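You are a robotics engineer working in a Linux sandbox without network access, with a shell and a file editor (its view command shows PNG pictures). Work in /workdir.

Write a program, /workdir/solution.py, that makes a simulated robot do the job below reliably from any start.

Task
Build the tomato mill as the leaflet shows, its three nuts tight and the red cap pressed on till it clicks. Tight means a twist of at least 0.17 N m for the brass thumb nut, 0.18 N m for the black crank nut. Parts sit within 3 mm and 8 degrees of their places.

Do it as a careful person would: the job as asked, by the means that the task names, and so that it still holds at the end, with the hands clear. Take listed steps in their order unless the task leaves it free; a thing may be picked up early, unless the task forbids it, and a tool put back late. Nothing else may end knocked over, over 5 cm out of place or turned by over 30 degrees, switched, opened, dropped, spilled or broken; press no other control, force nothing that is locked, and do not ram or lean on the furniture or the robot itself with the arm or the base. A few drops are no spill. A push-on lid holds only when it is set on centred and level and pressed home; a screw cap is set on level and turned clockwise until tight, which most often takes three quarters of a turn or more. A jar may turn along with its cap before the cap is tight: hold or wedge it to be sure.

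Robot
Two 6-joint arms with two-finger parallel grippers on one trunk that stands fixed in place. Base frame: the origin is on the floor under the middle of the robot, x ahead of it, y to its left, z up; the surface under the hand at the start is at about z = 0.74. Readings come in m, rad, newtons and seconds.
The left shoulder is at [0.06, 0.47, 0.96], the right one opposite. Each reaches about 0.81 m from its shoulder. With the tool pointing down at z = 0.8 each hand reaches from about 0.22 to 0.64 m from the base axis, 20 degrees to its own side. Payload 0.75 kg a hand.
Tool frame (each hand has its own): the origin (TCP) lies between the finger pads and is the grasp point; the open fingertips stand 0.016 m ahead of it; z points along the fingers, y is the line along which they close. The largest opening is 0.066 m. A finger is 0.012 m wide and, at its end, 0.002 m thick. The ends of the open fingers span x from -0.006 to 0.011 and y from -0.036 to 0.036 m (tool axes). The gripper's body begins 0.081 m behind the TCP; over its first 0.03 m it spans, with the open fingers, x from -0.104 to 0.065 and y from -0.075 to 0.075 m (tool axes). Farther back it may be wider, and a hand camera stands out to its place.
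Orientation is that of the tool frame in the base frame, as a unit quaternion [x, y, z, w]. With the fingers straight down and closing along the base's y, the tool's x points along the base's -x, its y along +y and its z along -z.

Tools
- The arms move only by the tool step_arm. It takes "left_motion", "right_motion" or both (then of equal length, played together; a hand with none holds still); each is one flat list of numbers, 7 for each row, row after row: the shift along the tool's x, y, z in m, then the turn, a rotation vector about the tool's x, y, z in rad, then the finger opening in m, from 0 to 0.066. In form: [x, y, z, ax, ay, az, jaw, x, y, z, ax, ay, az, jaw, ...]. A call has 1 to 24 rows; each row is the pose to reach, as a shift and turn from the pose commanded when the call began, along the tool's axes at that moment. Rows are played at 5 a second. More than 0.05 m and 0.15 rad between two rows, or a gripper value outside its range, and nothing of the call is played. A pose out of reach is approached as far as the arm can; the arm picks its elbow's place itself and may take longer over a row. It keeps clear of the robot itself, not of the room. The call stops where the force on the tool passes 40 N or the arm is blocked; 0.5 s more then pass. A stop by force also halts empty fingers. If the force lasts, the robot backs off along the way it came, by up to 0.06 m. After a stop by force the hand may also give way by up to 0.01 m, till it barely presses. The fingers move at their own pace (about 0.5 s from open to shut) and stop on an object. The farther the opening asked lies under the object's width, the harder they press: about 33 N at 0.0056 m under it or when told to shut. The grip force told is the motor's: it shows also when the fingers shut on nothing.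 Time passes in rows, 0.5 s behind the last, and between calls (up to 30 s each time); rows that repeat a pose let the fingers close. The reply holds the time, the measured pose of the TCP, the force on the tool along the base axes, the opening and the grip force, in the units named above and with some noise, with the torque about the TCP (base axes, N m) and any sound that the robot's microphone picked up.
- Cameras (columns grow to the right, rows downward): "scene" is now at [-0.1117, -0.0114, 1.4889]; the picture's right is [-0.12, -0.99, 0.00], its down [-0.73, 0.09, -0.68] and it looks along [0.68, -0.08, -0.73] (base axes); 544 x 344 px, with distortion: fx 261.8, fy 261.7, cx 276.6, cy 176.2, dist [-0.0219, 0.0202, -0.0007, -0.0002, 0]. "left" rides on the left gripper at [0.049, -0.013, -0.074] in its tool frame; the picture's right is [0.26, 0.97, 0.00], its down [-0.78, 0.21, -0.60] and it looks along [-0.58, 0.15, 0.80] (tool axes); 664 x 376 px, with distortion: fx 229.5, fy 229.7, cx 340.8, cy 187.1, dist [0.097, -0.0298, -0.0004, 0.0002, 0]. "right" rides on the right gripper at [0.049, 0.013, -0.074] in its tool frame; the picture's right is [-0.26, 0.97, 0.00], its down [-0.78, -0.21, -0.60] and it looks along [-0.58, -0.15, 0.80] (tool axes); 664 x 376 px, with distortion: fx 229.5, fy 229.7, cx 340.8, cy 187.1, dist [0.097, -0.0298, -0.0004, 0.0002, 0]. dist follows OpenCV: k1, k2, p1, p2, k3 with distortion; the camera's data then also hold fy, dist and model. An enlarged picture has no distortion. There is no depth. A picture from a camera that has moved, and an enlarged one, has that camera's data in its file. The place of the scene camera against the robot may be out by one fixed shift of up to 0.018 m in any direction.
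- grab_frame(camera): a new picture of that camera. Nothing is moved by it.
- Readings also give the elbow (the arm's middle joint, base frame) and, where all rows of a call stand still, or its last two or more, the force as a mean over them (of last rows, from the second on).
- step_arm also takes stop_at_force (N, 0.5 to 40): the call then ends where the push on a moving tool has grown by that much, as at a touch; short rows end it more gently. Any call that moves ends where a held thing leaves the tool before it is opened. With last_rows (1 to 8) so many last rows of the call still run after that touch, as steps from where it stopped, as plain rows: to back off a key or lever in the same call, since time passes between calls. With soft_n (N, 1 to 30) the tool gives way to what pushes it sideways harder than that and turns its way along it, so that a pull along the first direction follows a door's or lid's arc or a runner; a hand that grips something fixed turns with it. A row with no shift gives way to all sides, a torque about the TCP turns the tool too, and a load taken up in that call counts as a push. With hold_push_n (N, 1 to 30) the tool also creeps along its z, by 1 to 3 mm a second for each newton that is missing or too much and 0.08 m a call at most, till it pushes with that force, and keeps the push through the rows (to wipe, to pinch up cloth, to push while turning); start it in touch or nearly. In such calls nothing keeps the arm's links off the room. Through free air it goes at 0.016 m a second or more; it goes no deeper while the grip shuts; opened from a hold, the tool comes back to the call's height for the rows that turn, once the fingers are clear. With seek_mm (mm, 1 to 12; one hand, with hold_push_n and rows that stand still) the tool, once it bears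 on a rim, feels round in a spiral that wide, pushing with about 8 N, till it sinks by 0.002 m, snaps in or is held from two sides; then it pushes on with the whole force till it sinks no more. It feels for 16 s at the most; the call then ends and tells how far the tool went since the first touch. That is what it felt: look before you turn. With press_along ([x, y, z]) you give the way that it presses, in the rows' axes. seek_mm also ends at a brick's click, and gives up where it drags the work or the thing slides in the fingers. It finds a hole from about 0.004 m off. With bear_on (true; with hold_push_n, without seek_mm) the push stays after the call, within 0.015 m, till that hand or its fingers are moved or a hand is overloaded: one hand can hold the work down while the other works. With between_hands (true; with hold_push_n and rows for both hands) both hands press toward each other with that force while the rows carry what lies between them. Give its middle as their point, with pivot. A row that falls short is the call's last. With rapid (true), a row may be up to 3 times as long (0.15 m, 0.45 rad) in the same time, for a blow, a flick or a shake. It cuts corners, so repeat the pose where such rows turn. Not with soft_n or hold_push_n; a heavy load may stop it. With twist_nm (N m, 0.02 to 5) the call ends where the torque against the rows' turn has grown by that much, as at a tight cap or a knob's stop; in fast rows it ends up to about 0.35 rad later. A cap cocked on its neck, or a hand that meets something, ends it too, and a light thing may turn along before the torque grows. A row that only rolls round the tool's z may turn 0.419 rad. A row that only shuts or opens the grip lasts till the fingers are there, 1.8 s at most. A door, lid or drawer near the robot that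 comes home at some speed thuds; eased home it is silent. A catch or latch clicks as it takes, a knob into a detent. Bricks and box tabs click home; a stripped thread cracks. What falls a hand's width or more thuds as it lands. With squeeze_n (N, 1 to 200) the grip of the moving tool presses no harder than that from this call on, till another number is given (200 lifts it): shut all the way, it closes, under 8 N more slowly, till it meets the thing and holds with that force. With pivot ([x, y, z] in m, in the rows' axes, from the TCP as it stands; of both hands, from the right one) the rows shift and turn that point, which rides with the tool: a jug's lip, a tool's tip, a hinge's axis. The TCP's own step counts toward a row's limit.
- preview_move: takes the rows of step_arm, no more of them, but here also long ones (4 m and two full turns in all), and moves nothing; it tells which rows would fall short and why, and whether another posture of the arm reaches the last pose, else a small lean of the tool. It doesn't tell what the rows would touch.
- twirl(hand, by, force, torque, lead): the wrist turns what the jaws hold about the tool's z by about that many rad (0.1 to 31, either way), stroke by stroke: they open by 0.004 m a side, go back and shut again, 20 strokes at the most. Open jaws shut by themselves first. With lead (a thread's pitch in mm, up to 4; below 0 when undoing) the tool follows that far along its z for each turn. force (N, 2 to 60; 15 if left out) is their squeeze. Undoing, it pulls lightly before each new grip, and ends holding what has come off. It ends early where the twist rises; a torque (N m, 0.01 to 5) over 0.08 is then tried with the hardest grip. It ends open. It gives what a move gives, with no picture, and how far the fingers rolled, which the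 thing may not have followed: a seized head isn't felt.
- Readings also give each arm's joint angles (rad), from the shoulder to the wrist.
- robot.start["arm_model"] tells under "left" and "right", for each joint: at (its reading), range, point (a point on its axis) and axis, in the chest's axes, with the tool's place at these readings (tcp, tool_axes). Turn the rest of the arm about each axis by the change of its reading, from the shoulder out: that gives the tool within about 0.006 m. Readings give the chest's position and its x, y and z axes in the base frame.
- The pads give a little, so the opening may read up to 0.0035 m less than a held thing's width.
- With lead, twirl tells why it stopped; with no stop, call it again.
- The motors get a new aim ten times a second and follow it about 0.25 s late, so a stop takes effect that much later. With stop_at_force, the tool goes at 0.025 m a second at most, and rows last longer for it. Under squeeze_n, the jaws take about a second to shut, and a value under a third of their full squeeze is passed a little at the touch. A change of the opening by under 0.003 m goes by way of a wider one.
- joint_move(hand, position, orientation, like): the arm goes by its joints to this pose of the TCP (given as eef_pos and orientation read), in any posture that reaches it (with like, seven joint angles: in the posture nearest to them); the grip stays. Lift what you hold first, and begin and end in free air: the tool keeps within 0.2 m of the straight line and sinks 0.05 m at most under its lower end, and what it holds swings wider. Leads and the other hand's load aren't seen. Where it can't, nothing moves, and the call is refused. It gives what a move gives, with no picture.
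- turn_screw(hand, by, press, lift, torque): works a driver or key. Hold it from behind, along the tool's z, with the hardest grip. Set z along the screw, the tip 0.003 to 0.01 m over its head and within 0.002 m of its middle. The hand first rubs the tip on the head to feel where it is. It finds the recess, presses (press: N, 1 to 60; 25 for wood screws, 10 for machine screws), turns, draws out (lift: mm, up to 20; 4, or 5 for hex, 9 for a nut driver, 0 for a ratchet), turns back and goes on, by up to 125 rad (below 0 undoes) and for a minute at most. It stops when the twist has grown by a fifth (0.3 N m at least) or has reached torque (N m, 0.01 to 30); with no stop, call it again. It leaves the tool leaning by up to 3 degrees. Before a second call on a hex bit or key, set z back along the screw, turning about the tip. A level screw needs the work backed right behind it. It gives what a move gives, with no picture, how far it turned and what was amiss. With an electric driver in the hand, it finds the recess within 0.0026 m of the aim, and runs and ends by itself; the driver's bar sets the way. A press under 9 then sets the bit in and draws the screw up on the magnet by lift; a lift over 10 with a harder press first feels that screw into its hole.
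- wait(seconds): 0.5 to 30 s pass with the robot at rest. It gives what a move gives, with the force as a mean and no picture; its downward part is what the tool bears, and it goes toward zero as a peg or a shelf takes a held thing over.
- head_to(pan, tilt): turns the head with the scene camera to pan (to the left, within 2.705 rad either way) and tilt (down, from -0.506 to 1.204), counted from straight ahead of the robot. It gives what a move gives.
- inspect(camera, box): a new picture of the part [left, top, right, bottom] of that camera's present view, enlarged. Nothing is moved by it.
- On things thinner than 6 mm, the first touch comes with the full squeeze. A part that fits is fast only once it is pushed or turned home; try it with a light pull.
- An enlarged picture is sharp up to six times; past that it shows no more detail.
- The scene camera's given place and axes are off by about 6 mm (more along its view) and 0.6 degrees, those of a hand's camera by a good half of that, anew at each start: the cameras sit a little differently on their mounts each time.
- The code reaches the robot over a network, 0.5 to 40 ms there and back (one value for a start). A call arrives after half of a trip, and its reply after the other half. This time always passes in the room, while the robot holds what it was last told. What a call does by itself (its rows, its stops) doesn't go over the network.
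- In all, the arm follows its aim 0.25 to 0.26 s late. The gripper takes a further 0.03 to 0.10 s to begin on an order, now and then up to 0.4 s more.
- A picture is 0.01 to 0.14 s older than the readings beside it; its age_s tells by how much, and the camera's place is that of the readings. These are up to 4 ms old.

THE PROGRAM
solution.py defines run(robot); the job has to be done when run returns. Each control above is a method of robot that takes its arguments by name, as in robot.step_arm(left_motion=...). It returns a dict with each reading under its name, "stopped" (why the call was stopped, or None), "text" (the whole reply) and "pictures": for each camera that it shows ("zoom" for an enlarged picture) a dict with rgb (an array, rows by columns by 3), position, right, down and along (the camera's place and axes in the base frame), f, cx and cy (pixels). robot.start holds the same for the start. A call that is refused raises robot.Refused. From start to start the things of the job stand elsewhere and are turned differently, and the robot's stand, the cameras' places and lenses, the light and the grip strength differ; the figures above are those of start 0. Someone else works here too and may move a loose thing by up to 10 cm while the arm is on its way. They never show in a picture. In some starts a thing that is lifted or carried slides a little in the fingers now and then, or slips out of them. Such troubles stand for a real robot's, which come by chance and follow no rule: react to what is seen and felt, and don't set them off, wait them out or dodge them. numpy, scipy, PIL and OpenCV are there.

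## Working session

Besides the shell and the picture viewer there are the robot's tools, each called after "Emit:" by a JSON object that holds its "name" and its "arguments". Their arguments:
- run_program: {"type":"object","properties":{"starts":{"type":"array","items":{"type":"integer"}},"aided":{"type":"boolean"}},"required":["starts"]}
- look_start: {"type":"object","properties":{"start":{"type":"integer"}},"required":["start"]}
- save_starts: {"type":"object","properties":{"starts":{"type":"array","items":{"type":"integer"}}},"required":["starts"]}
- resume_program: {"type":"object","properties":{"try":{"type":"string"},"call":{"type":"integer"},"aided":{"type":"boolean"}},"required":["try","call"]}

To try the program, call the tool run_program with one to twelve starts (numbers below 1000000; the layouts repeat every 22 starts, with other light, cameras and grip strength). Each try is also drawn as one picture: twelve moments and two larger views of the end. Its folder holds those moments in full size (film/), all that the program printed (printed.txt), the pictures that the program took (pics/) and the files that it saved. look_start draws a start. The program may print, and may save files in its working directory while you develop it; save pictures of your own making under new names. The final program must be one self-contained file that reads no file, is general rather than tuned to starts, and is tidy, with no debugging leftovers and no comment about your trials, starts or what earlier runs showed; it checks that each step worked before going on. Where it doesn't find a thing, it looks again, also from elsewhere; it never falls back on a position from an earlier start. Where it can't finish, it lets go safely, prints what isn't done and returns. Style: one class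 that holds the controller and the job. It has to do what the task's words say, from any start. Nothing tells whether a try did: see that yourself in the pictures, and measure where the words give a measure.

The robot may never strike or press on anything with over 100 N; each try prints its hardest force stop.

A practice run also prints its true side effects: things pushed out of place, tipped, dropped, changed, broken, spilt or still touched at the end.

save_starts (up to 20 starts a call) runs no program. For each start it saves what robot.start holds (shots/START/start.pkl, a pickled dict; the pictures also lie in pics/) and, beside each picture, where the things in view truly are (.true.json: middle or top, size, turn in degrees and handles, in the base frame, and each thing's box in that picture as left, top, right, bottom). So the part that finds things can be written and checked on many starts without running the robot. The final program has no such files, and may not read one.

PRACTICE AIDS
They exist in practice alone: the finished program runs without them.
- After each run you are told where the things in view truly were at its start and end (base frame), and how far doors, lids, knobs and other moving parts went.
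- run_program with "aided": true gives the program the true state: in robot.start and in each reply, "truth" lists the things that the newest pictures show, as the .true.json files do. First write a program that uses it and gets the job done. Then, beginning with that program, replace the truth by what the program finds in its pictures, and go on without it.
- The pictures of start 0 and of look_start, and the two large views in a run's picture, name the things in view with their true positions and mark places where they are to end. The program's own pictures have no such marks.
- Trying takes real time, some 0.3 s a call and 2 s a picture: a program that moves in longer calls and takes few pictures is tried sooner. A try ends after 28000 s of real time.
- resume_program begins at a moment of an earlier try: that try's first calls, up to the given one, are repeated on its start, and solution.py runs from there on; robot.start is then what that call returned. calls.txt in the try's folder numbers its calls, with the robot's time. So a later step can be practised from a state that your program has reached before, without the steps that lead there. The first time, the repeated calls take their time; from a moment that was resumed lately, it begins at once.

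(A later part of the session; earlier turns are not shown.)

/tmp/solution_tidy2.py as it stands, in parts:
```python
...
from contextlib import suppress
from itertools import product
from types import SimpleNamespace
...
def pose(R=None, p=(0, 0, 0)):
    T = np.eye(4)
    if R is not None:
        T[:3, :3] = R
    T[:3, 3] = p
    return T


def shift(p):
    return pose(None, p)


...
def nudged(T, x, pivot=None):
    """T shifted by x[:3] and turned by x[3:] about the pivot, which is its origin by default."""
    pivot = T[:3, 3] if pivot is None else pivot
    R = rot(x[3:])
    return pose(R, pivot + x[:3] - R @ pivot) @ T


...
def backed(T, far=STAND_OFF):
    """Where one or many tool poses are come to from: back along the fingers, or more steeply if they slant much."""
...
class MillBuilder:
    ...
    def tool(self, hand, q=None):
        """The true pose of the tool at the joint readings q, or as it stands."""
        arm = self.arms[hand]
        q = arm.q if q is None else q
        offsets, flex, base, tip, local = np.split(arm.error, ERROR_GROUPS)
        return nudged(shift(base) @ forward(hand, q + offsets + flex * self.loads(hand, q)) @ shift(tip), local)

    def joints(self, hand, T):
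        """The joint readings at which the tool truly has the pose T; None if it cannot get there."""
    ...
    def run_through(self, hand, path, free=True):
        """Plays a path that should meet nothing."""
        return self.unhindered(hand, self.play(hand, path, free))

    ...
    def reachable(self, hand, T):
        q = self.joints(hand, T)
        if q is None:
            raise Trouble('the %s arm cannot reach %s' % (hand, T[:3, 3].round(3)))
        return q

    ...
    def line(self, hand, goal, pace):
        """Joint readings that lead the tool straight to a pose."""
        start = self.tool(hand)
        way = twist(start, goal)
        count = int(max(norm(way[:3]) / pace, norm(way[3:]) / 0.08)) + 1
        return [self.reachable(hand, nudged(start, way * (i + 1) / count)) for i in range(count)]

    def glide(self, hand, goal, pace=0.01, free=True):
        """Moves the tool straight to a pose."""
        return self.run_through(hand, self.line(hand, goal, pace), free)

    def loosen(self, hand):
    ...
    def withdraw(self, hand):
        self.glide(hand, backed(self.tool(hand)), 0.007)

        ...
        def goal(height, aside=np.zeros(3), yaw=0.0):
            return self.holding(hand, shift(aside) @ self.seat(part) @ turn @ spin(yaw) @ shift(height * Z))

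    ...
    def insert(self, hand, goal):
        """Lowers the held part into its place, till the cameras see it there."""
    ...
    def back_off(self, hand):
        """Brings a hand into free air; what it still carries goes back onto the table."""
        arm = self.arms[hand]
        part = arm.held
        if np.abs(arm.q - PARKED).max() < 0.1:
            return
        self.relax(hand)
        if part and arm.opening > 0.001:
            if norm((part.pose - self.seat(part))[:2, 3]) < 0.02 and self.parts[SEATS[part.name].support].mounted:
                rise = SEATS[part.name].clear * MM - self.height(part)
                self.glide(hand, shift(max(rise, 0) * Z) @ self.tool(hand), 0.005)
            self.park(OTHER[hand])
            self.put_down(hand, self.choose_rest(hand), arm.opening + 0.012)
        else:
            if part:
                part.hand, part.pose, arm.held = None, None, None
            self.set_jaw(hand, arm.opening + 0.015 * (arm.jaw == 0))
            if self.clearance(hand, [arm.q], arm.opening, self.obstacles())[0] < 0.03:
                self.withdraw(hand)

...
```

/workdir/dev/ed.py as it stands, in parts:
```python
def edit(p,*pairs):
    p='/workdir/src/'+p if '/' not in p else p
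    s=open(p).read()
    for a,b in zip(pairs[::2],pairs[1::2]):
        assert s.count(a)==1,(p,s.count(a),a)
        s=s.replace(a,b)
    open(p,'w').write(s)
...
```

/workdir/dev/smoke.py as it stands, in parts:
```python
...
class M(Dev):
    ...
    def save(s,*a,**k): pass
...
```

```bash
cd /workdir; sed -n 95,199p src/a_geometry.py; sed -n 135,242p src/i_plan.py; cat dev/smoke.py; cat runs/038_start92/printed.txt; grep -h "cannot reach" runs/03[4-9]*/printed.txt | cut -c1-120 | sort | uniq -c
```

```text
    """The shift of the origin and the turn that lead from pose A to pose B."""
    return np.r_[B[:3, 3] - A[:3, 3], rotvec(B[:3, :3] @ A[:3, :3].T)]


def nudged(T, x, pivot=None):
    """T shifted by x[:3] and turned by x[3:] about the pivot, which is its origin by default."""
    pivot = T[:3, 3] if pivot is None else pivot
    R = rot(x[3:])
    return pose(R, pivot + x[:3] - R @ pivot) @ T


def lever(source, target):
    """Turns a small move about the point source into the same move about the point target."""
    A = np.eye(6)
    A[:3, 3:] = np.cross(np.eye(3), target - source).T
    return A


def gap_to_line(P, a, b):
    """How far the points P lie from the stretch between a and b."""
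    t = np.clip(((P - a) * (b - a)).sum(axis=-1) / (norm(b - a) ** 2 + 1e-12), 0, 1)
    return norm(P - a - t[..., None] * (b - a))


def spread(*sigmas):
    """A covariance from six deviations: three in mm, three in degrees."""
    return np.diag(np.r_[np.array(sigmas[:3]) * MM, np.radians(sigmas[3:])] ** 2)


# ---------------------------------------------------------------- the arms

SIDE = {'left': -1.0, 'right': 1.0}
OTHER = {'left': 'right', 'right': 'left'}
UPPER_ARM, FOREARM, HAND = np.array([0.05955, 0, 0.3]), 0.3, 0.1997
STRAIGHT = heading(UPPER_ARM[::-2])
JOINT_LOW = np.array([-0.9, -1.6, STRAIGHT + 0.3, -2.2, 0.12, -2.95])
JOINT_HIGH = np.array([2.2, 1.22, 2.75, 2.2, 2.12, 2.95])
OPEN = 0.066


def shoulder(hand):
    return np.array([0.06, -0.47 * SIDE[hand], 0.96])


def chain(hand, q):
    """The tool's pose, and the axis and a point on the axis of each joint."""
    s, base = SIDE[hand], shoulder(hand)
    waist = rot_z(s * q[0])
    elbow = base + waist @ rot_y(q[1]) @ UPPER_ARM
    forearm = waist @ rot_y(q[1] + q[2])
    wrist = elbow + forearm[:, 2] * FOREARM
    rolled = forearm @ rot_z(s * q[3])
    R = rolled @ rot_y(q[4]) @ rot_z(s * q[5])
    axes = np.array([s * Z, waist[:, 1], waist[:, 1], s * forearm[:, 2], rolled[:, 1], s * R[:, 2]])
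    return pose(R, wrist + R[:, 2] * HAND), axes, np.array([base, base, elbow, wrist, wrist, wrist])


def forward(hand, q):
    return chain(hand, q)[0]


def jacobian(hand, q):
    T, axes, points = chain(hand, q)
    return np.vstack([np.cross(axes, T[:3, 3] - points).T, axes.T])


def inverse(hand, T):
    """The joint angles for one or many tool poses, with the elbow up; NaN where they lie out of reach."""
    s, upper = SIDE[hand], np.hypot(UPPER_ARM[0], UPPER_ARM[2])
    x, y, z = np.moveaxis(T[..., :3, 3] - T[..., :3, 2] * HAND - shoulder(hand), -1, 0)
    cosine = (x * x + y * y + z * z - upper ** 2 - FOREARM ** 2) / (2 * upper * FOREARM)
    bend, waist = np.arccos(np.where(np.abs(cosine) < 1, cosine, np.nan)), np.arctan2(y, x)
    lift = np.arctan2(np.hypot(x, y), z) - np.arctan2(FOREARM * np.sin(bend), upper + FOREARM * cosine)
    cw, sw, cp, sp = np.cos(waist), np.sin(waist), np.cos(lift + bend), np.sin(lift + bend)
    forearm = np.stack([cw * cp, sw * cp, -sp, -sw, cw, 0 * cw, cw * sp, sw * sp, cp], axis=-1)
    M = forearm.reshape(*np.shape(x), 3, 3) @ T[..., :3, :3]
    return np.stack([s * waist, lift - STRAIGHT, bend + STRAIGHT, s * np.arctan2(M[..., 1, 2], M[..., 0, 2]),
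                     np.arccos(np.clip(M[..., 2, 2], -1, 1)), s * np.arctan2(M[..., 2, 1], -M[..., 2, 0])], axis=-1)


def joint_loads(hand, q, force=np.zeros(3)):
    """The torques on the joints from the arm's own weight and from a force on the tool."""
    T, axes, points = chain(hand, q)
    places = np.array([0.35 * points[1] + 0.65 * points[2], (points[2] + points[3]) / 2,
                       apply(T, [-0.01, 0, -0.105]), T[:3, 3]])
    forces = np.array([-7.8 * Z, -7.4 * Z, -7.6 * Z, force])
    borne = np.arange(6)[:, None] <= np.array([1, 3, 5, 5])
    moments = np.cross(places - points[:, None], forces)
    return np.einsum('jkx,jx,jk->j', moments, axes, borne)


def pointing(hand, p, tilt=0.0, roll=0.0, lean=0.0):
    """A tool pose at p that points down, tilted away from the shoulder and leaning to one side."""
    s = SIDE[hand]
    return pose(rot_z(heading(p - shoulder(hand))) @ rot_x(s * lean) @ rot_y(np.pi - tilt) @ rot_z(s * roll), p)


def camera_mount(hand):
    """The nominal pose of a hand's camera in its tool frame."""
    s = SIDE[hand]
    along = unit(np.array([-0.5770, -0.1528 * s, 0.8023]))
    down = unit(np.cross(along, [-0.2558 * s, 0.9667, 0]))
    return pose(np.c_[np.cross(down, along), down, along], [0.0485, 0.01285 * s, -0.0734])



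    def stand_sweep(self, goals):
        """The stand's spine at some moments of its way to one or many goals."""
        now = self.parts['stand'].pose
        return [spine('stand', now + t * (goals - now)) for t in np.linspace(0, 1, 5)]

    def in_the_way(self, part, goals):
        """Whether a part lies where the stand has to pass, or too near its goal to be taken from there."""
        sweep = self.stand_sweep(goals)
        gaps = [self.gap_to(part.kind, part.pose, a, b) for a, b in sweep]
        moves = norm(sweep[0][0] - sweep[-1][0]) + norm(sweep[0][1] - sweep[-1][1]) > 0.012
        return moves & (np.min(gaps, axis=0) < 0.012)

    def inland(self, P):
        """How far points lie inside the table's edge."""
        return -(P[..., :2] @ self.table[:, :2].T + self.table[:, 2]).max(axis=-1)

    def choose_site(self):
        """The pose for the stand, within the arms' reach from above, that takes the least work to get to."""
        now = self.parts['stand'].pose
        sites = np.array([shift([x, y, 0]) @ now @ spin(a) for x in np.arange(-26, 9) * 0.01
                          for y in np.arange(-30, 31) * 0.01 for a in np.arange(-10, 11) * 0.1])
        ends = np.array(spine('stand', sites))
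        sites = sites[(workability(sites) > 0.016) & np.all((ends[..., 0] > 0.27) & (self.inland(ends) > 0.05), axis=0)]
        work = sum(norm((sites - now) @ [s * STUD * MM, 0, 0, 1]) for s in (1, -1)) / 0.1
        moves = {}
        for part, name in product(self.loose(), SEATS):
            if name == part.name or part.kind == PARTS[name] == 'brass':
                gain = HAND * np.sin(min(0.6, max(grasp.tilt for grasp in grasps(part.kind) if grasp.final)))
                need = []
                for hand in SIDE:
                    serves = norm((sites @ np.r_[built_place(name), 1] - np.r_[shoulder(hand), 1])[:, :2]) < 0.54 + gain
                    far = norm((part.pose[:3, 3] - shoulder(hand))[:2])
                    need.append(np.where(serves, (far > 0.575 + gain) + 2.5 * (far > 0.72), 9))
                moves[part.name, name] = np.maximum(np.min(need, axis=0), self.in_the_way(part, sites))
        first, second = (name for name in SEATS if PARTS[name] == 'brass')
        work += sum(count for (name, _), count in moves.items() if PARTS[name] != 'brass')
        work += np.minimum(*(moves.get((first, a), 0) + moves.get((second, b), 0)
                             for a, b in ((first, second), (second, first))))
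        return sites[work.argmin()]

    def mounting(self, part, source, site):
        """The best way to mount a part from a pose on the table, once its turn has come; or None."""
        goal = self.seat(part) if self.parts[SEATS[part.name].support].mounted else site @ shift(built_place(part.name))
        ways = [grasp for grasp in grasps(part.kind) if grasp.final]
        return self.transfer(part, source, goal @ spins(KINDS[part.kind].turn), ways, self.obstacles(part, site), True)

    def free_spots(self, part):
        """Upright poses on the table, in all distinct turns, that have room for a part; and the room to spare."""
        kind = KINDS[part.kind]
        turns = np.arange(0, kind.turn, np.pi / 6) if kind.turn else [0.0]
        spots = np.array([shift([x, y, TABLE]) @ spin(a) for x in np.arange(0.24, 0.62, 0.025)
                          for y in np.arange(-0.6, 0.61, 0.025) for a in turns])
        P = np.linspace(*spine(part.kind, spots), 7).reshape(-1, 2)
        gaps = [self.inland(P) - 0.01] + [distance(shape, at_height(P, TABLE + 0.01)) for shape in self.furniture]
        gaps += [gap_to_line(P, *spine(other.kind, other.pose)) - KINDS[other.kind].half_width
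                 for other in self.lying() if other is not part]
        room = np.reshape(gaps, (-1, len(spots))).min(axis=0) - kind.half_width
        return spots[room > 0.014], room[room > 0.014]

    def choose_rest(self, hand):
        """A place on the table, best the one it came from, where a part can be set down as it is held."""
        part = self.arms[hand].held
        rest, turns = rest_of(part.kind, part.source), spins(KINDS[part.kind].turn or np.pi / 4)
        places = np.vstack([part.source[None], *(self.free_spots(part)[0][:, None] @ turns @ rest)])
        places = places[places[:, 2, 3] < TABLE + rest[2, 3] + 0.005]
        grasp = Grasp(inv(part.in_hand), 0, self.arms[hand].opening + 0.012, 0, False, 0)
        paths, costs = self.ease(hand, shift(0.005 * Z) @ places, [grasp], LIFT)
        costs = costs[:, 0] + 10 * norm((places - part.source)[:, :2, 3])
        place = self.best_place(hand, grasp, None, places, paths[:, 0], costs, self.obstacles(part))[1]
        if place is None:
            raise Trouble('there is no place to put the %s down' % part.name)
        return place

    def choose_spot(self, part, site):
        """A move to a free place on the table, from which the part can be mounted or at least passed on."""
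        kind, seat, (spots, room) = KINDS[part.kind], SEATS[part.name], self.free_spots(part)
        new = np.min([norm(spots[:, :2, 3] - p[:2]) for p in [part.pose[:3, 3]] + part.visited], axis=0) > 0.037
        spots, room, alike = spots[new], room[new], spins(kind.turn)
        swept = np.min([self.gap_to(part.kind, spots, a, b) for a, b in self.stand_sweep(site)], axis=0) < 0.02
        ways, seats = grasps(part.kind), site @ shift(built_place(part.name)) @ alike
        now, later = self.obstacles(part), self.obstacles(part, site)
        give, take, detour = [], [], []
        for hand in SIDE:
            there = self.ease(hand, spots[:, None] @ spins(kind.turn or np.pi / 4), ways, LIFT)[1].min(axis=1)
            there += [grasp.cost for grasp in ways]
            give.append((there + self.best_costs(hand, part, part.pose @ alike, ways, LIFT, now)).min(axis=1))
            mount = self.best_costs(hand, part, seats, ways, seat.clear * MM, later)
            mount[[not grasp.final or hand not in self.fitters(part) for grasp in ways]] = np.inf
            take.append((there + mount).min(axis=1) + np.where(swept, np.inf, 0))
            detour.append(10 + min(mount) + np.minimum(3 * there.min(axis=1), 10)
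                          + 10 * norm(spots[:, :2, 3] - shoulder(hand)[:2]))
        detour = np.min(detour, axis=0)
        extra = 2 * np.maximum(0, 1 - room / 0.05) + 2 * norm(spots[:, :2, 3] - part.pose[:2, 3])
        hope = np.min(give, axis=0) + np.minimum(np.min(take, axis=0), detour) + extra
        best, tried = (np.inf, None, None), []
        for i in np.argsort(hope):
            if hope[i] + 0.3 * len(tried) >= best[0] or len(tried) == 30:
                break
            if all(norm(spots[i, :3, 3] - other) > 0.03 for other in tried):
                tried.append(spots[i, :3, 3])
                first = self.transfer(part, part.pose, spots[i] @ alike, ways, now)
                if first:
                    second = not swept[i] and self.mounting(part, spots[i] @ first.turn, site)
                    cost = first.cost + (second.cost if second else detour[i]) + extra[i]
                    best = (cost, first, spots[i] @ first.turn) if cost < best[0] else best
        return best

"""Kinematic mock: catches code errors. usage: smoke.py RUN"""
import sys,os; sys.path.insert(0,'/workdir/dev')
from wrap import *
run=sys.argv[1]; os.makedirs('/tmp/smoke/'+run,exist_ok=True); os.chdir('/tmp/smoke/'+run); os.system('rm -rf /tmp/smoke/%s/*'%run)
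class Fake:
    class Refused(Exception): pass
    start=None
    def __init__(s): s.t=0; s.turned={}; s.hold={h:None for h in SIDE}
    def reply(s,stopped=None,**k):
        r=dict(text='',stopped=stopped,clock=s.t,**k)
        for h in SIDE:
            T=forward(h,s.q[h]); r.update({h+'_joint angles':np.insert(s.q[h],2,0),h+'_orientation':Rotation.from_matrix(T[:3,:3]).as_quat(),h+'_eef_pos':T[:3,3],h+'_opening':s.w[h],h+'_contact_force':s.F[h],h+'_ft_torque':-T[:3,2]*s.tw[h]})
        return r
    def go(s,h,aim,jaw):
        m=s.m; a=m.arms[h]; s.cmd[h]=aim; q=aim-(m.aim_for(h,aim,np.zeros(6))-aim); s.F[h]=np.zeros(3); out={}
        p=a.held
        if p and p.name in SEATS and m.parts[SEATS[p.name].support].mounted:
            T=m.tool(h,q)@p.in_hand; d=(T-m.seat(p))[:3,3]-(0.007*Z if p.kind in('brass','black') else 0)
            if norm(d[:2])<0.01 and d[2]<0:
                q=m.joints(h,shift(-d[2]*Z)@m.tool(h,q)); s.F[h]=-d[2]*1500*Z
                if p.kind=='cap' and d[2]<-0.004: out['heard']='snap'
        s.tw[h]=0
        if jaw==0:
            s.w[h]=s.width
            for n in m.parts.values():
                if n.kind in('brass','black') and n.mounted and norm((n.pose-m.tool(h,q))[:3,3])<0.03:
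                    s.w[h]=0.025; s.turned[n.name]=s.turned.get(n.name,0)+SIDE[h]*(q[5]-s.q[h][5]); s.tw[h]=min(max(0,s.turned[n.name]-44),0.4)
        else: s.w[h]=jaw
        s.q[h]=q; return out
    def step_arm(s,left_motion=None,right_motion=None,twist_nm=None):
        h='left' if left_motion else 'right'; rows=np.array(left_motion or right_motion).reshape(-1,7); assert len(rows)<=24
        T0=forward(h,s.cmd[h]); last=np.eye(4); out={}
        for r in rows:
            T=pose(rot(r[3:6]),r[:3]); d=twist(np.eye(4),inv(last)@T); last=T; assert 0<=r[6]<=0.066
            assert norm(d[:3])<0.05 and (norm(d[3:])<0.15 or norm(d[3:5])<1e-3 and abs(d[5])<0.419),d
            aim=inverse(h,T0@T); aim[5]=s.cmd[h][5]+wrap(aim[5]-s.cmd[h][5]); out.update(s.go(h,aim,r[6])); s.t+=0.2
            if twist_nm and s.tw[h]>twist_nm: return s.reply('twist')
        s.t+=0.5; return s.reply(**out)
    def joint_move(s,hand,position,orientation,like): s.go(hand,np.delete(like,2),s.m.arms[hand].jaw); return s.reply()
    def head_to(s,**k): return s.reply()
class M(Dev):
    overlays=False
    def snap(s,camera,*a): return SimpleNamespace(camera=camera)
    def flush(s): pass
    def save(s,*a,**k): pass
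    def observe(s,*a): return True
    def track(s,*a): pass
    def face_tabs(s,*a): return 0
    def take_hold(s,part,hand,grasp): F.width=grasp.width; return super().take_hold(part,hand,grasp)
F=Fake(); import t_b; d=vars(t_b.load(run+'/ck_00*_survey')); m=M.__new__(M); vars(m).update(d); m.robot=Proxy(F); m.setup(); F.m=m
for p in m.parts.values(): p.shape=SHAPES[p.kind]
exec(open('/workdir/dev/smoke_patch.py').read())
F.q={h:a.q for h,a in m.arms.items()}; F.cmd={h:a.aim for h,a in m.arms.items()}; F.w={h:OPEN for h in SIDE}; F.F={h:np.zeros(3) for h in SIDE}; F.tw={h:0 for h in SIDE}
for a in m.arms.values(): a.drive[:,2]=0; a.drive_doubt*=0
M.survey=lambda s:None; M.learn_drive=lambda *a:None
if len(sys.argv)>2:
    import fall; M.examine=lambda s,p:True
    for n in ['first brass nut','cap','black nut','grip','crank','rotor']:
        p=m.parts[n]; R=rests(p.kind); t=time.process_time()
        try:
            fall.topple(m,p,R[1],R[2] if len(R)>2 and p.kind!='crank' else None)
            if len(R)>2 and p.kind!='crank': fall.topple(m,p,R[2])
            print(n,p.pose[2].round(3),end=' '); m.stand_up(p); print(p.pose[2].round(3),time.process_time()-t)
        except Trouble as e: print(n,e); m.get_clear()
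    sys.exit()
if any(p.pose is None for p in m.parts.values()): print(run,'part missing'); sys.exit()
try: m.build()
except Trouble as e: print('GAVE UP',e)
m.leave(); L=open('log.txt').read(); S=m.parts['stand'].pose
print(run,int(run.split('start')[1])%22,m.undone,m.robot.n,'%.0f s cpu %.0f'%(F.t,time.process_time()),'moves',L.count('put_down'),'drags',L.count('drag_stand'),'stand',S[:2,3].round(2),'%.0f'%np.degrees(heading(S[:3,0])),'inland %.3f'%m.inland(np.array(spine('stand',S))).min())
Trouble: the right arm cannot reach [ 0.375 -0.033  0.958]
The mill is built.
      1 Giving up: the right arm cannot reach [ 0.622 -0.535  0.802]
      1 Trouble: the right arm cannot reach [ 0.375 -0.033  0.958]
      1 Trouble: the right arm cannot reach [ 0.622 -0.535  0.801]
      2 Trouble: the right arm cannot reach [ 0.622 -0.535  0.802]
      4 Trouble: the right arm cannot reach [ 0.623 -0.534  0.806]
      3 Trouble: the right arm cannot reach [ 0.623 -0.534  0.807]
```

```bash
cd /workdir; grep -n "self.line(\|^from itertools" src/*.py; cp -r src /tmp/src_bak14; python - <<'EOF'
import sys; sys.path.insert(0,'dev')
from ed import edit
edit('src/j_move.py',
'''        """Joint readings that lead the tool straight to a pose."""''','''        """The poses that lead the tool straight to a goal."""''',
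'''        return [self.reachable(hand, nudged(start, way * (i + 1) / count)) for i in range(count)]
''','''        return [nudged(start, way * (i + 1) / count) for i in range(count)]
''',
'''        return self.run_through(hand, self.line(hand, goal, pace), free)
''','''        return self.run_through(hand, [self.reachable(hand, T) for T in self.line(hand, goal, pace)], free)

    def retreat(self, hand, goal, pace):
        """Moves the tool straight toward a pose in free air, as far as the arm reaches."""
        path = list(takewhile(lambda q: q is not None, (self.joints(hand, T) for T in self.line(hand, goal, pace))))
        if path:
            self.run_through(hand, path)
''')
edit('src/k_hands.py','''        self.glide(hand, backed(self.tool(hand)), 0.007)''','''        self.retreat(hand, backed(self.tool(hand)), 0.007)''')
edit('src/m_job.py','''                self.glide(hand, shift(max(rise, 0) * Z) @ self.tool(hand), 0.005)''','''                self.retreat(hand, shift(max(rise, 0) * Z) @ self.tool(hand), 0.005)''')
edit('src/a_geometry.py','from itertools import product','from itertools import product, takewhile')
EOF
./build.sh; grep -n "self.line(" dev/mill.py; awk 'length>120' dev/mill.py | wc -l; (timeout 60 python dev/smoke.py 036_start50 2>&1 | tail -5); diff /tmp/solution_tidy2.py dev/mill.py
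```

```text
src/a_geometry.py:10:from itertools import product
src/j_move.py:117:        return self.run_through(hand, self.line(hand, goal, pace), free)
1920:        return self.run_through(hand, [self.reachable(hand, T) for T in self.line(hand, goal, pace)], free)
1924:        path = list(takewhile(lambda q: q is not None, (self.joints(hand, T) for T in self.line(hand, goal, pace))))
0
036_start50 6 [] 649 987 s cpu 13 moves 4 drags 3 stand [ 0.38 -0.03] 138 inland 0.126
10c10
< from itertools import product
---
> from itertools import product, takewhile
1912c1912
<         """Joint readings that lead the tool straight to a pose."""
---
>         """The poses that lead the tool straight to a goal."""
1916c1916
<         return [self.reachable(hand, nudged(start, way * (i + 1) / count)) for i in range(count)]
---
>         return [nudged(start, way * (i + 1) / count) for i in range(count)]
1920c1920,1926
<         return self.run_through(hand, self.line(hand, goal, pace), free)
---
>         return self.run_through(hand, [self.reachable(hand, T) for T in self.line(hand, goal, pace)], free)
> 
>     def retreat(self, hand, goal, pace):
>         """Moves the tool straight toward a pose in free air, as far as the arm reaches."""
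>         path = list(takewhile(lambda q: q is not None, (self.joints(hand, T) for T in self.line(hand, goal, pace))))
>         if path:
>             self.run_through(hand, path)
2061c2067
<         self.glide(hand, backed(self.tool(hand)), 0.007)
---
>         self.retreat(hand, backed(self.tool(hand)), 0.007)
2535c2541
<                 self.glide(hand, shift(max(rise, 0) * Z) @ self.tool(hand), 0.005)
---
>                 self.retreat(hand, shift(max(rise, 0) * Z) @ self.tool(hand), 0.005)
```

```bash
cd /workdir; cp dev/mill.py solution.py; cp solution.py /tmp/solution_tidy3.py
```

```text
(no output)
```

Emit:
{"name": "run_program", "arguments": {"starts": [125,147,134,137]}}

```text
start 125: the program ran to its end; ended at 1420 s after 1069 calls; force stops 0; side effects: none; picture: runs/040_start125/film.png
truly, at the start (base frame, m): tomato mill stand middle [0.468, -0.165, 0.819], turned -106.0 degrees; sauce bowl middle [0.299, 0.111, 0.766], turned -158.0 degrees; mill hopper middle [0.409, -0.469, 0.773], turned 2.0 degrees; sieve disc middle [0.47, 0.124, 0.75], turned -102.0 degrees; mill rotor middle [0.629, -0.127, 0.786], turned 113.0 degrees; mill bridge middle [0.331, -0.09, 0.745], turned 100.0 degrees; mill crank middle [0.61, -0.363, 0.767], turned -95.0 degrees; wooden grip middle [0.635, -0.239, 0.758], turned 49.0 degrees; brass thumb nut middle [0.485, 0.213, 0.746], turned -69.0 degrees; brass thumb nut middle [0.314, -0.273, 0.746], turned 122.0 degrees; black crank nut middle [0.391, -0.609, 0.747], turned -27.0 degrees; red grip cap middle [0.577, 0.066, 0.747], turned -108.0 degrees
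truly, at the end (base frame, m): tomato mill stand middle [0.379, -0.053, 0.819], turned -92.0 degrees; sauce bowl middle [0.38, -0.054, 0.78], turned 161.0 degrees; mill hopper middle [0.379, -0.052, 0.845], turned 88.0 degrees; sieve disc middle [0.379, -0.054, 0.825], turned -94.0 degrees; mill rotor middle [0.379, -0.053, 0.865], turned 174.0 degrees; mill bridge middle [0.38, -0.053, 0.883], turned 88.0 degrees; mill crank middle [0.38, -0.022, 0.918], turned 87.0 degrees; wooden grip middle [0.381, 0.007, 0.916], turned 69.0 degrees; brass thumb nut middle [0.382, 0.041, 0.894], turned 24.0 degrees; brass thumb nut middle [0.376, -0.147, 0.894], turned -119.0 degrees; black crank nut middle [0.379, -0.051, 0.907], turned 60.0 degrees; red grip cap middle [0.381, 0.008, 0.942], turned -121.0 degrees
Trouble: the first brass nut is not where it was
The mill is built.

start 147: the program ran to its end; ended at 1452 s after 1075 calls; force stops 0; side effects: none; picture: runs/040_start147/film.png
truly, at the start (base frame, m): tomato mill stand middle [0.468, -0.165, 0.819], turned -106.0 degrees; sauce bowl middle [0.299, 0.111, 0.766], turned -158.0 degrees; mill hopper middle [0.409, -0.469, 0.773], turned 2.0 degrees; sieve disc middle [0.47, 0.124, 0.75], turned -102.0 degrees; mill rotor middle [0.629, -0.127, 0.786], turned 113.0 degrees; mill bridge middle [0.331, -0.09, 0.745], turned 100.0 degrees; mill crank middle [0.61, -0.363, 0.767], turned -95.0 degrees; wooden grip middle [0.635, -0.239, 0.758], turned 49.0 degrees; brass thumb nut middle [0.485, 0.213, 0.746], turned -69.0 degrees; brass thumb nut middle [0.314, -0.273, 0.746], turned 122.0 degrees; black crank nut middle [0.391, -0.609, 0.747], turned -27.0 degrees; red grip cap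 middle [0.577, 0.066, 0.747], turned -108.0 degrees
truly, at the end (base frame, m): tomato mill stand middle [0.356, -0.047, 0.819], turned -105.0 degrees; sauce bowl middle [0.356, -0.048, 0.78], turned -48.0 degrees; mill hopper middle [0.356, -0.048, 0.845], turned 75.0 degrees; sieve disc middle [0.355, -0.048, 0.825], turned -108.0 degrees; mill rotor middle [0.356, -0.047, 0.865], turned 161.0 degrees; mill bridge middle [0.356, -0.047, 0.883], turned 75.0 degrees; mill crank middle [0.363, -0.017, 0.917], turned 76.0 degrees; wooden grip middle [0.37, 0.011, 0.916], turned 72.0 degrees; brass thumb nut middle [0.381, 0.043, 0.894], turned 32.0 degrees; brass thumb nut middle [0.331, -0.138, 0.894], turned -115.0 degrees; black crank nut middle [0.356, -0.045, 0.907], turned 88.0 degrees; red grip cap middle [0.37, 0.013, 0.942], turned -123.0 degrees
The mill is built.

start 134: the program ran to its end; ended at 1469 s after 1074 calls; force stops 0; side effects: none; picture: runs/040_start134/film.png
truly, at the start (base frame, m): tomato mill stand middle [0.456, -0.065, 0.819], turned 93.0 degrees; sauce bowl middle [0.356, 0.148, 0.766], turned -85.0 degrees; mill hopper middle [0.392, -0.422, 0.773], turned -92.0 degrees; sieve disc middle [0.439, 0.391, 0.75], turned -43.0 degrees; mill rotor middle [0.485, 0.138, 0.786], turned -2.0 degrees; mill bridge middle [0.29, -0.119, 0.745], turned -94.0 degrees; mill crank middle [0.599, -0.132, 0.767], turned -47.0 degrees; wooden grip middle [0.659, 0.222, 0.758], turned -171.0 degrees; brass thumb nut middle [0.344, 0.01, 0.746], turned 158.0 degrees; brass thumb nut middle [0.582, -0.057, 0.746], turned 125.0 degrees; black crank nut middle [0.618, -0.366, 0.747], turned 16.0 degrees
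truly, at the end (base frame, m): tomato mill stand middle [0.371, -0.047, 0.819], turned 85.0 degrees; sauce bowl middle [0.372, -0.048, 0.78], turned -124.0 degrees; mill hopper middle [0.372, -0.046, 0.845], turned 85.0 degrees; sieve disc middle [0.371, -0.047, 0.825], turned -17.0 degrees; mill rotor middle [0.372, -0.046, 0.865], turned -95.0 degrees; mill bridge middle [0.372, -0.046, 0.883], turned 85.0 degrees; mill crank middle [0.374, -0.016, 0.918], turned 85.0 degrees; wooden grip middle [0.376, 0.014, 0.916], turned 144.0 degrees; brass thumb nut middle [0.379, 0.047, 0.894], turned -72.0 degrees; brass thumb nut middle [0.363, -0.14, 0.894], turned -67.0 degrees; black crank nut middle [0.372, -0.045, 0.907], turned 124.0 degrees; red grip cap middle [0.376, 0.014, 0.942], turned -121.0 degrees
Trouble: the bridge is not where it was
The mill is built.

start 137: the program ran to its end; ended at 1491 s after 1132 calls; force stops 0; side effects: none; picture: runs/040_start137/film.png
truly, at the start (base frame, m): tomato mill stand middle [0.468, 0.038, 0.819], turned 89.0 degrees; sauce bowl middle [0.381, 0.278, 0.766], turned 117.0 degrees; mill hopper middle [0.348, -0.214, 0.773], turned 85.0 degrees; sieve disc middle [0.476, 0.492, 0.75], turned 41.0 degrees; mill rotor middle [0.563, 0.303, 0.786], turned -8.0 degrees; mill bridge middle [0.312, 0.017, 0.745], turned -63.0 degrees; mill crank middle [0.489, -0.335, 0.767], turned 36.0 degrees; wooden grip middle [0.571, -0.173, 0.758], turned 29.0 degrees; brass thumb nut middle [0.369, 0.44, 0.746], turned 53.0 degrees; brass thumb nut middle [0.68, -0.264, 0.746], turned -131.0 degrees; black crank nut middle [0.513, -0.163, 0.747], turned 114.0 degrees
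truly, at the end (base frame, m): tomato mill stand middle [0.373, -0.029, 0.819], turned 84.0 degrees; sauce bowl middle [0.374, -0.031, 0.78], turned -137.0 degrees; mill hopper middle [0.374, -0.029, 0.845], turned 84.0 degrees; sieve disc middle [0.374, -0.03, 0.825], turned 16.0 degrees; mill rotor middle [0.374, -0.029, 0.865], turned -13.0 degrees; mill bridge middle [0.374, -0.028, 0.883], turned -95.0 degrees; mill crank middle [0.377, 0.002, 0.917], turned 83.0 degrees; wooden grip middle [0.38, 0.031, 0.916], turned 81.0 degrees; brass thumb nut middle [0.382, 0.064, 0.894], turned 125.0 degrees; brass thumb nut middle [0.364, -0.123, 0.894], turned -71.0 degrees; black crank nut middle [0.374, -0.027, 0.907], turned 172.0 degrees; red grip cap middle [0.381, 0.032, 0.942], turned -144.0 degrees
Trouble: the bowl is not where it was
Trouble: the right arm was stopped: stopped in row 9 (right hand): the held thing left the tool; the commanded pose is now the measured one
The mill is built.
```

```bash
cd /workdir; cmp solution.py runs/040_start137/solution.py && echo "solution.py is the file that ran last"; grep -n "open(\|pickle\|truth\|imwrite\|\.save(" solution.py | head; grep -c "^class " solution.py; grep -n "^class " solution.py; python - <<'EOF'
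from PIL import Image
ims=[Image.open('/workdir/runs/040_start%d/film.png'%n) for n in (125,147,134,137)]
crops=[im.crop((0,600,im.width,im.height)) for im in ims]
out=Image.new('RGB',(crops[0].width,sum(c.height for c in crops)))
y=0
for c in crops: out.paste(c,(0,y)); y+=c.height
out.save('/workdir/v/ends040.png')
EOF
```

```text
solution.py is the file that ran last
4
974:class Trouble(Exception):
978:class Hopeless(Trouble):
982:class Astray(Trouble):
990:class MillBuilder:
```

View /workdir/runs/040_start137/film.png

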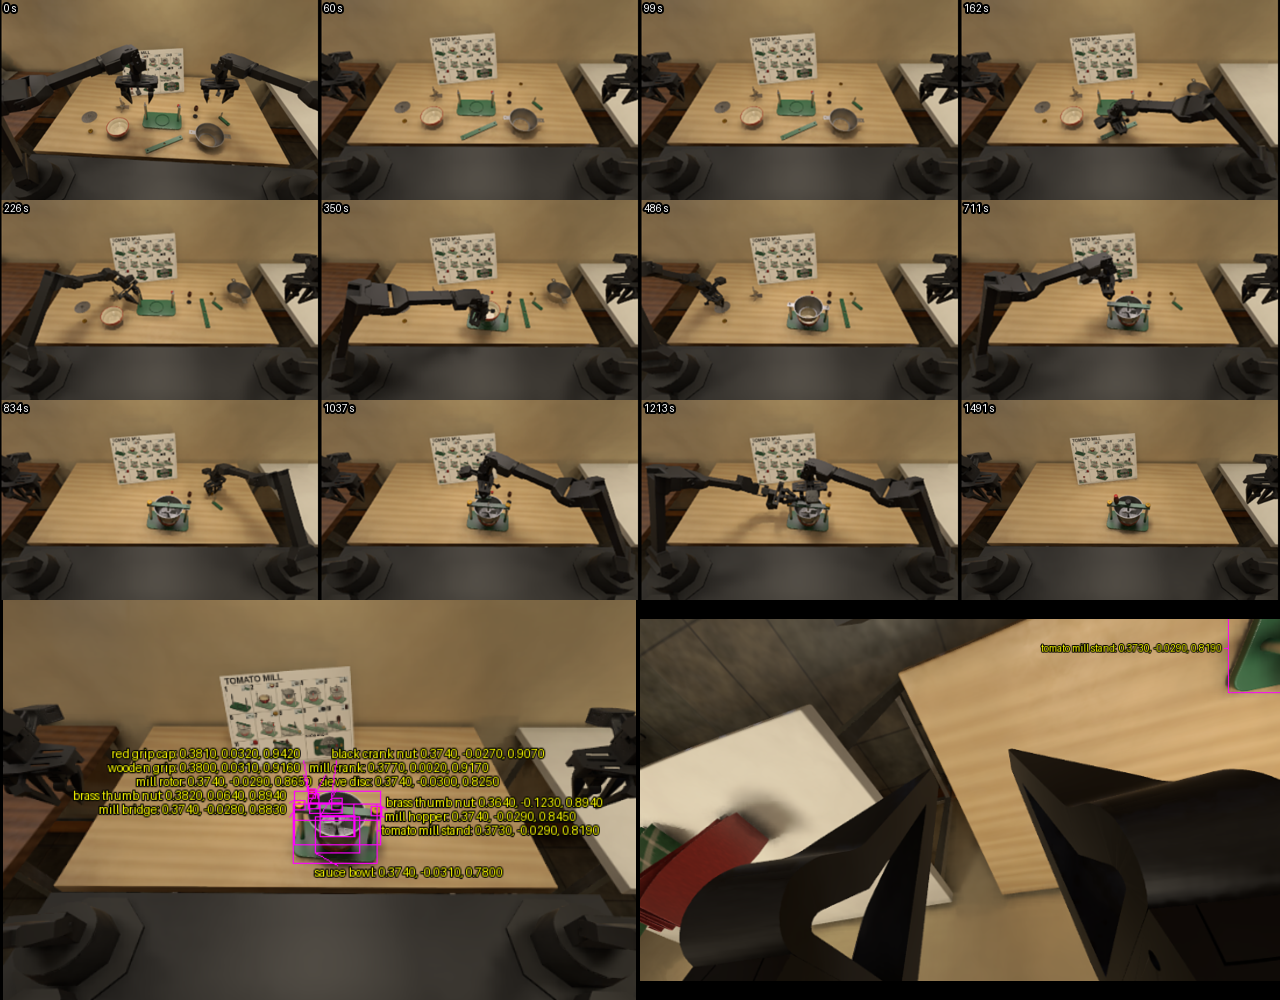

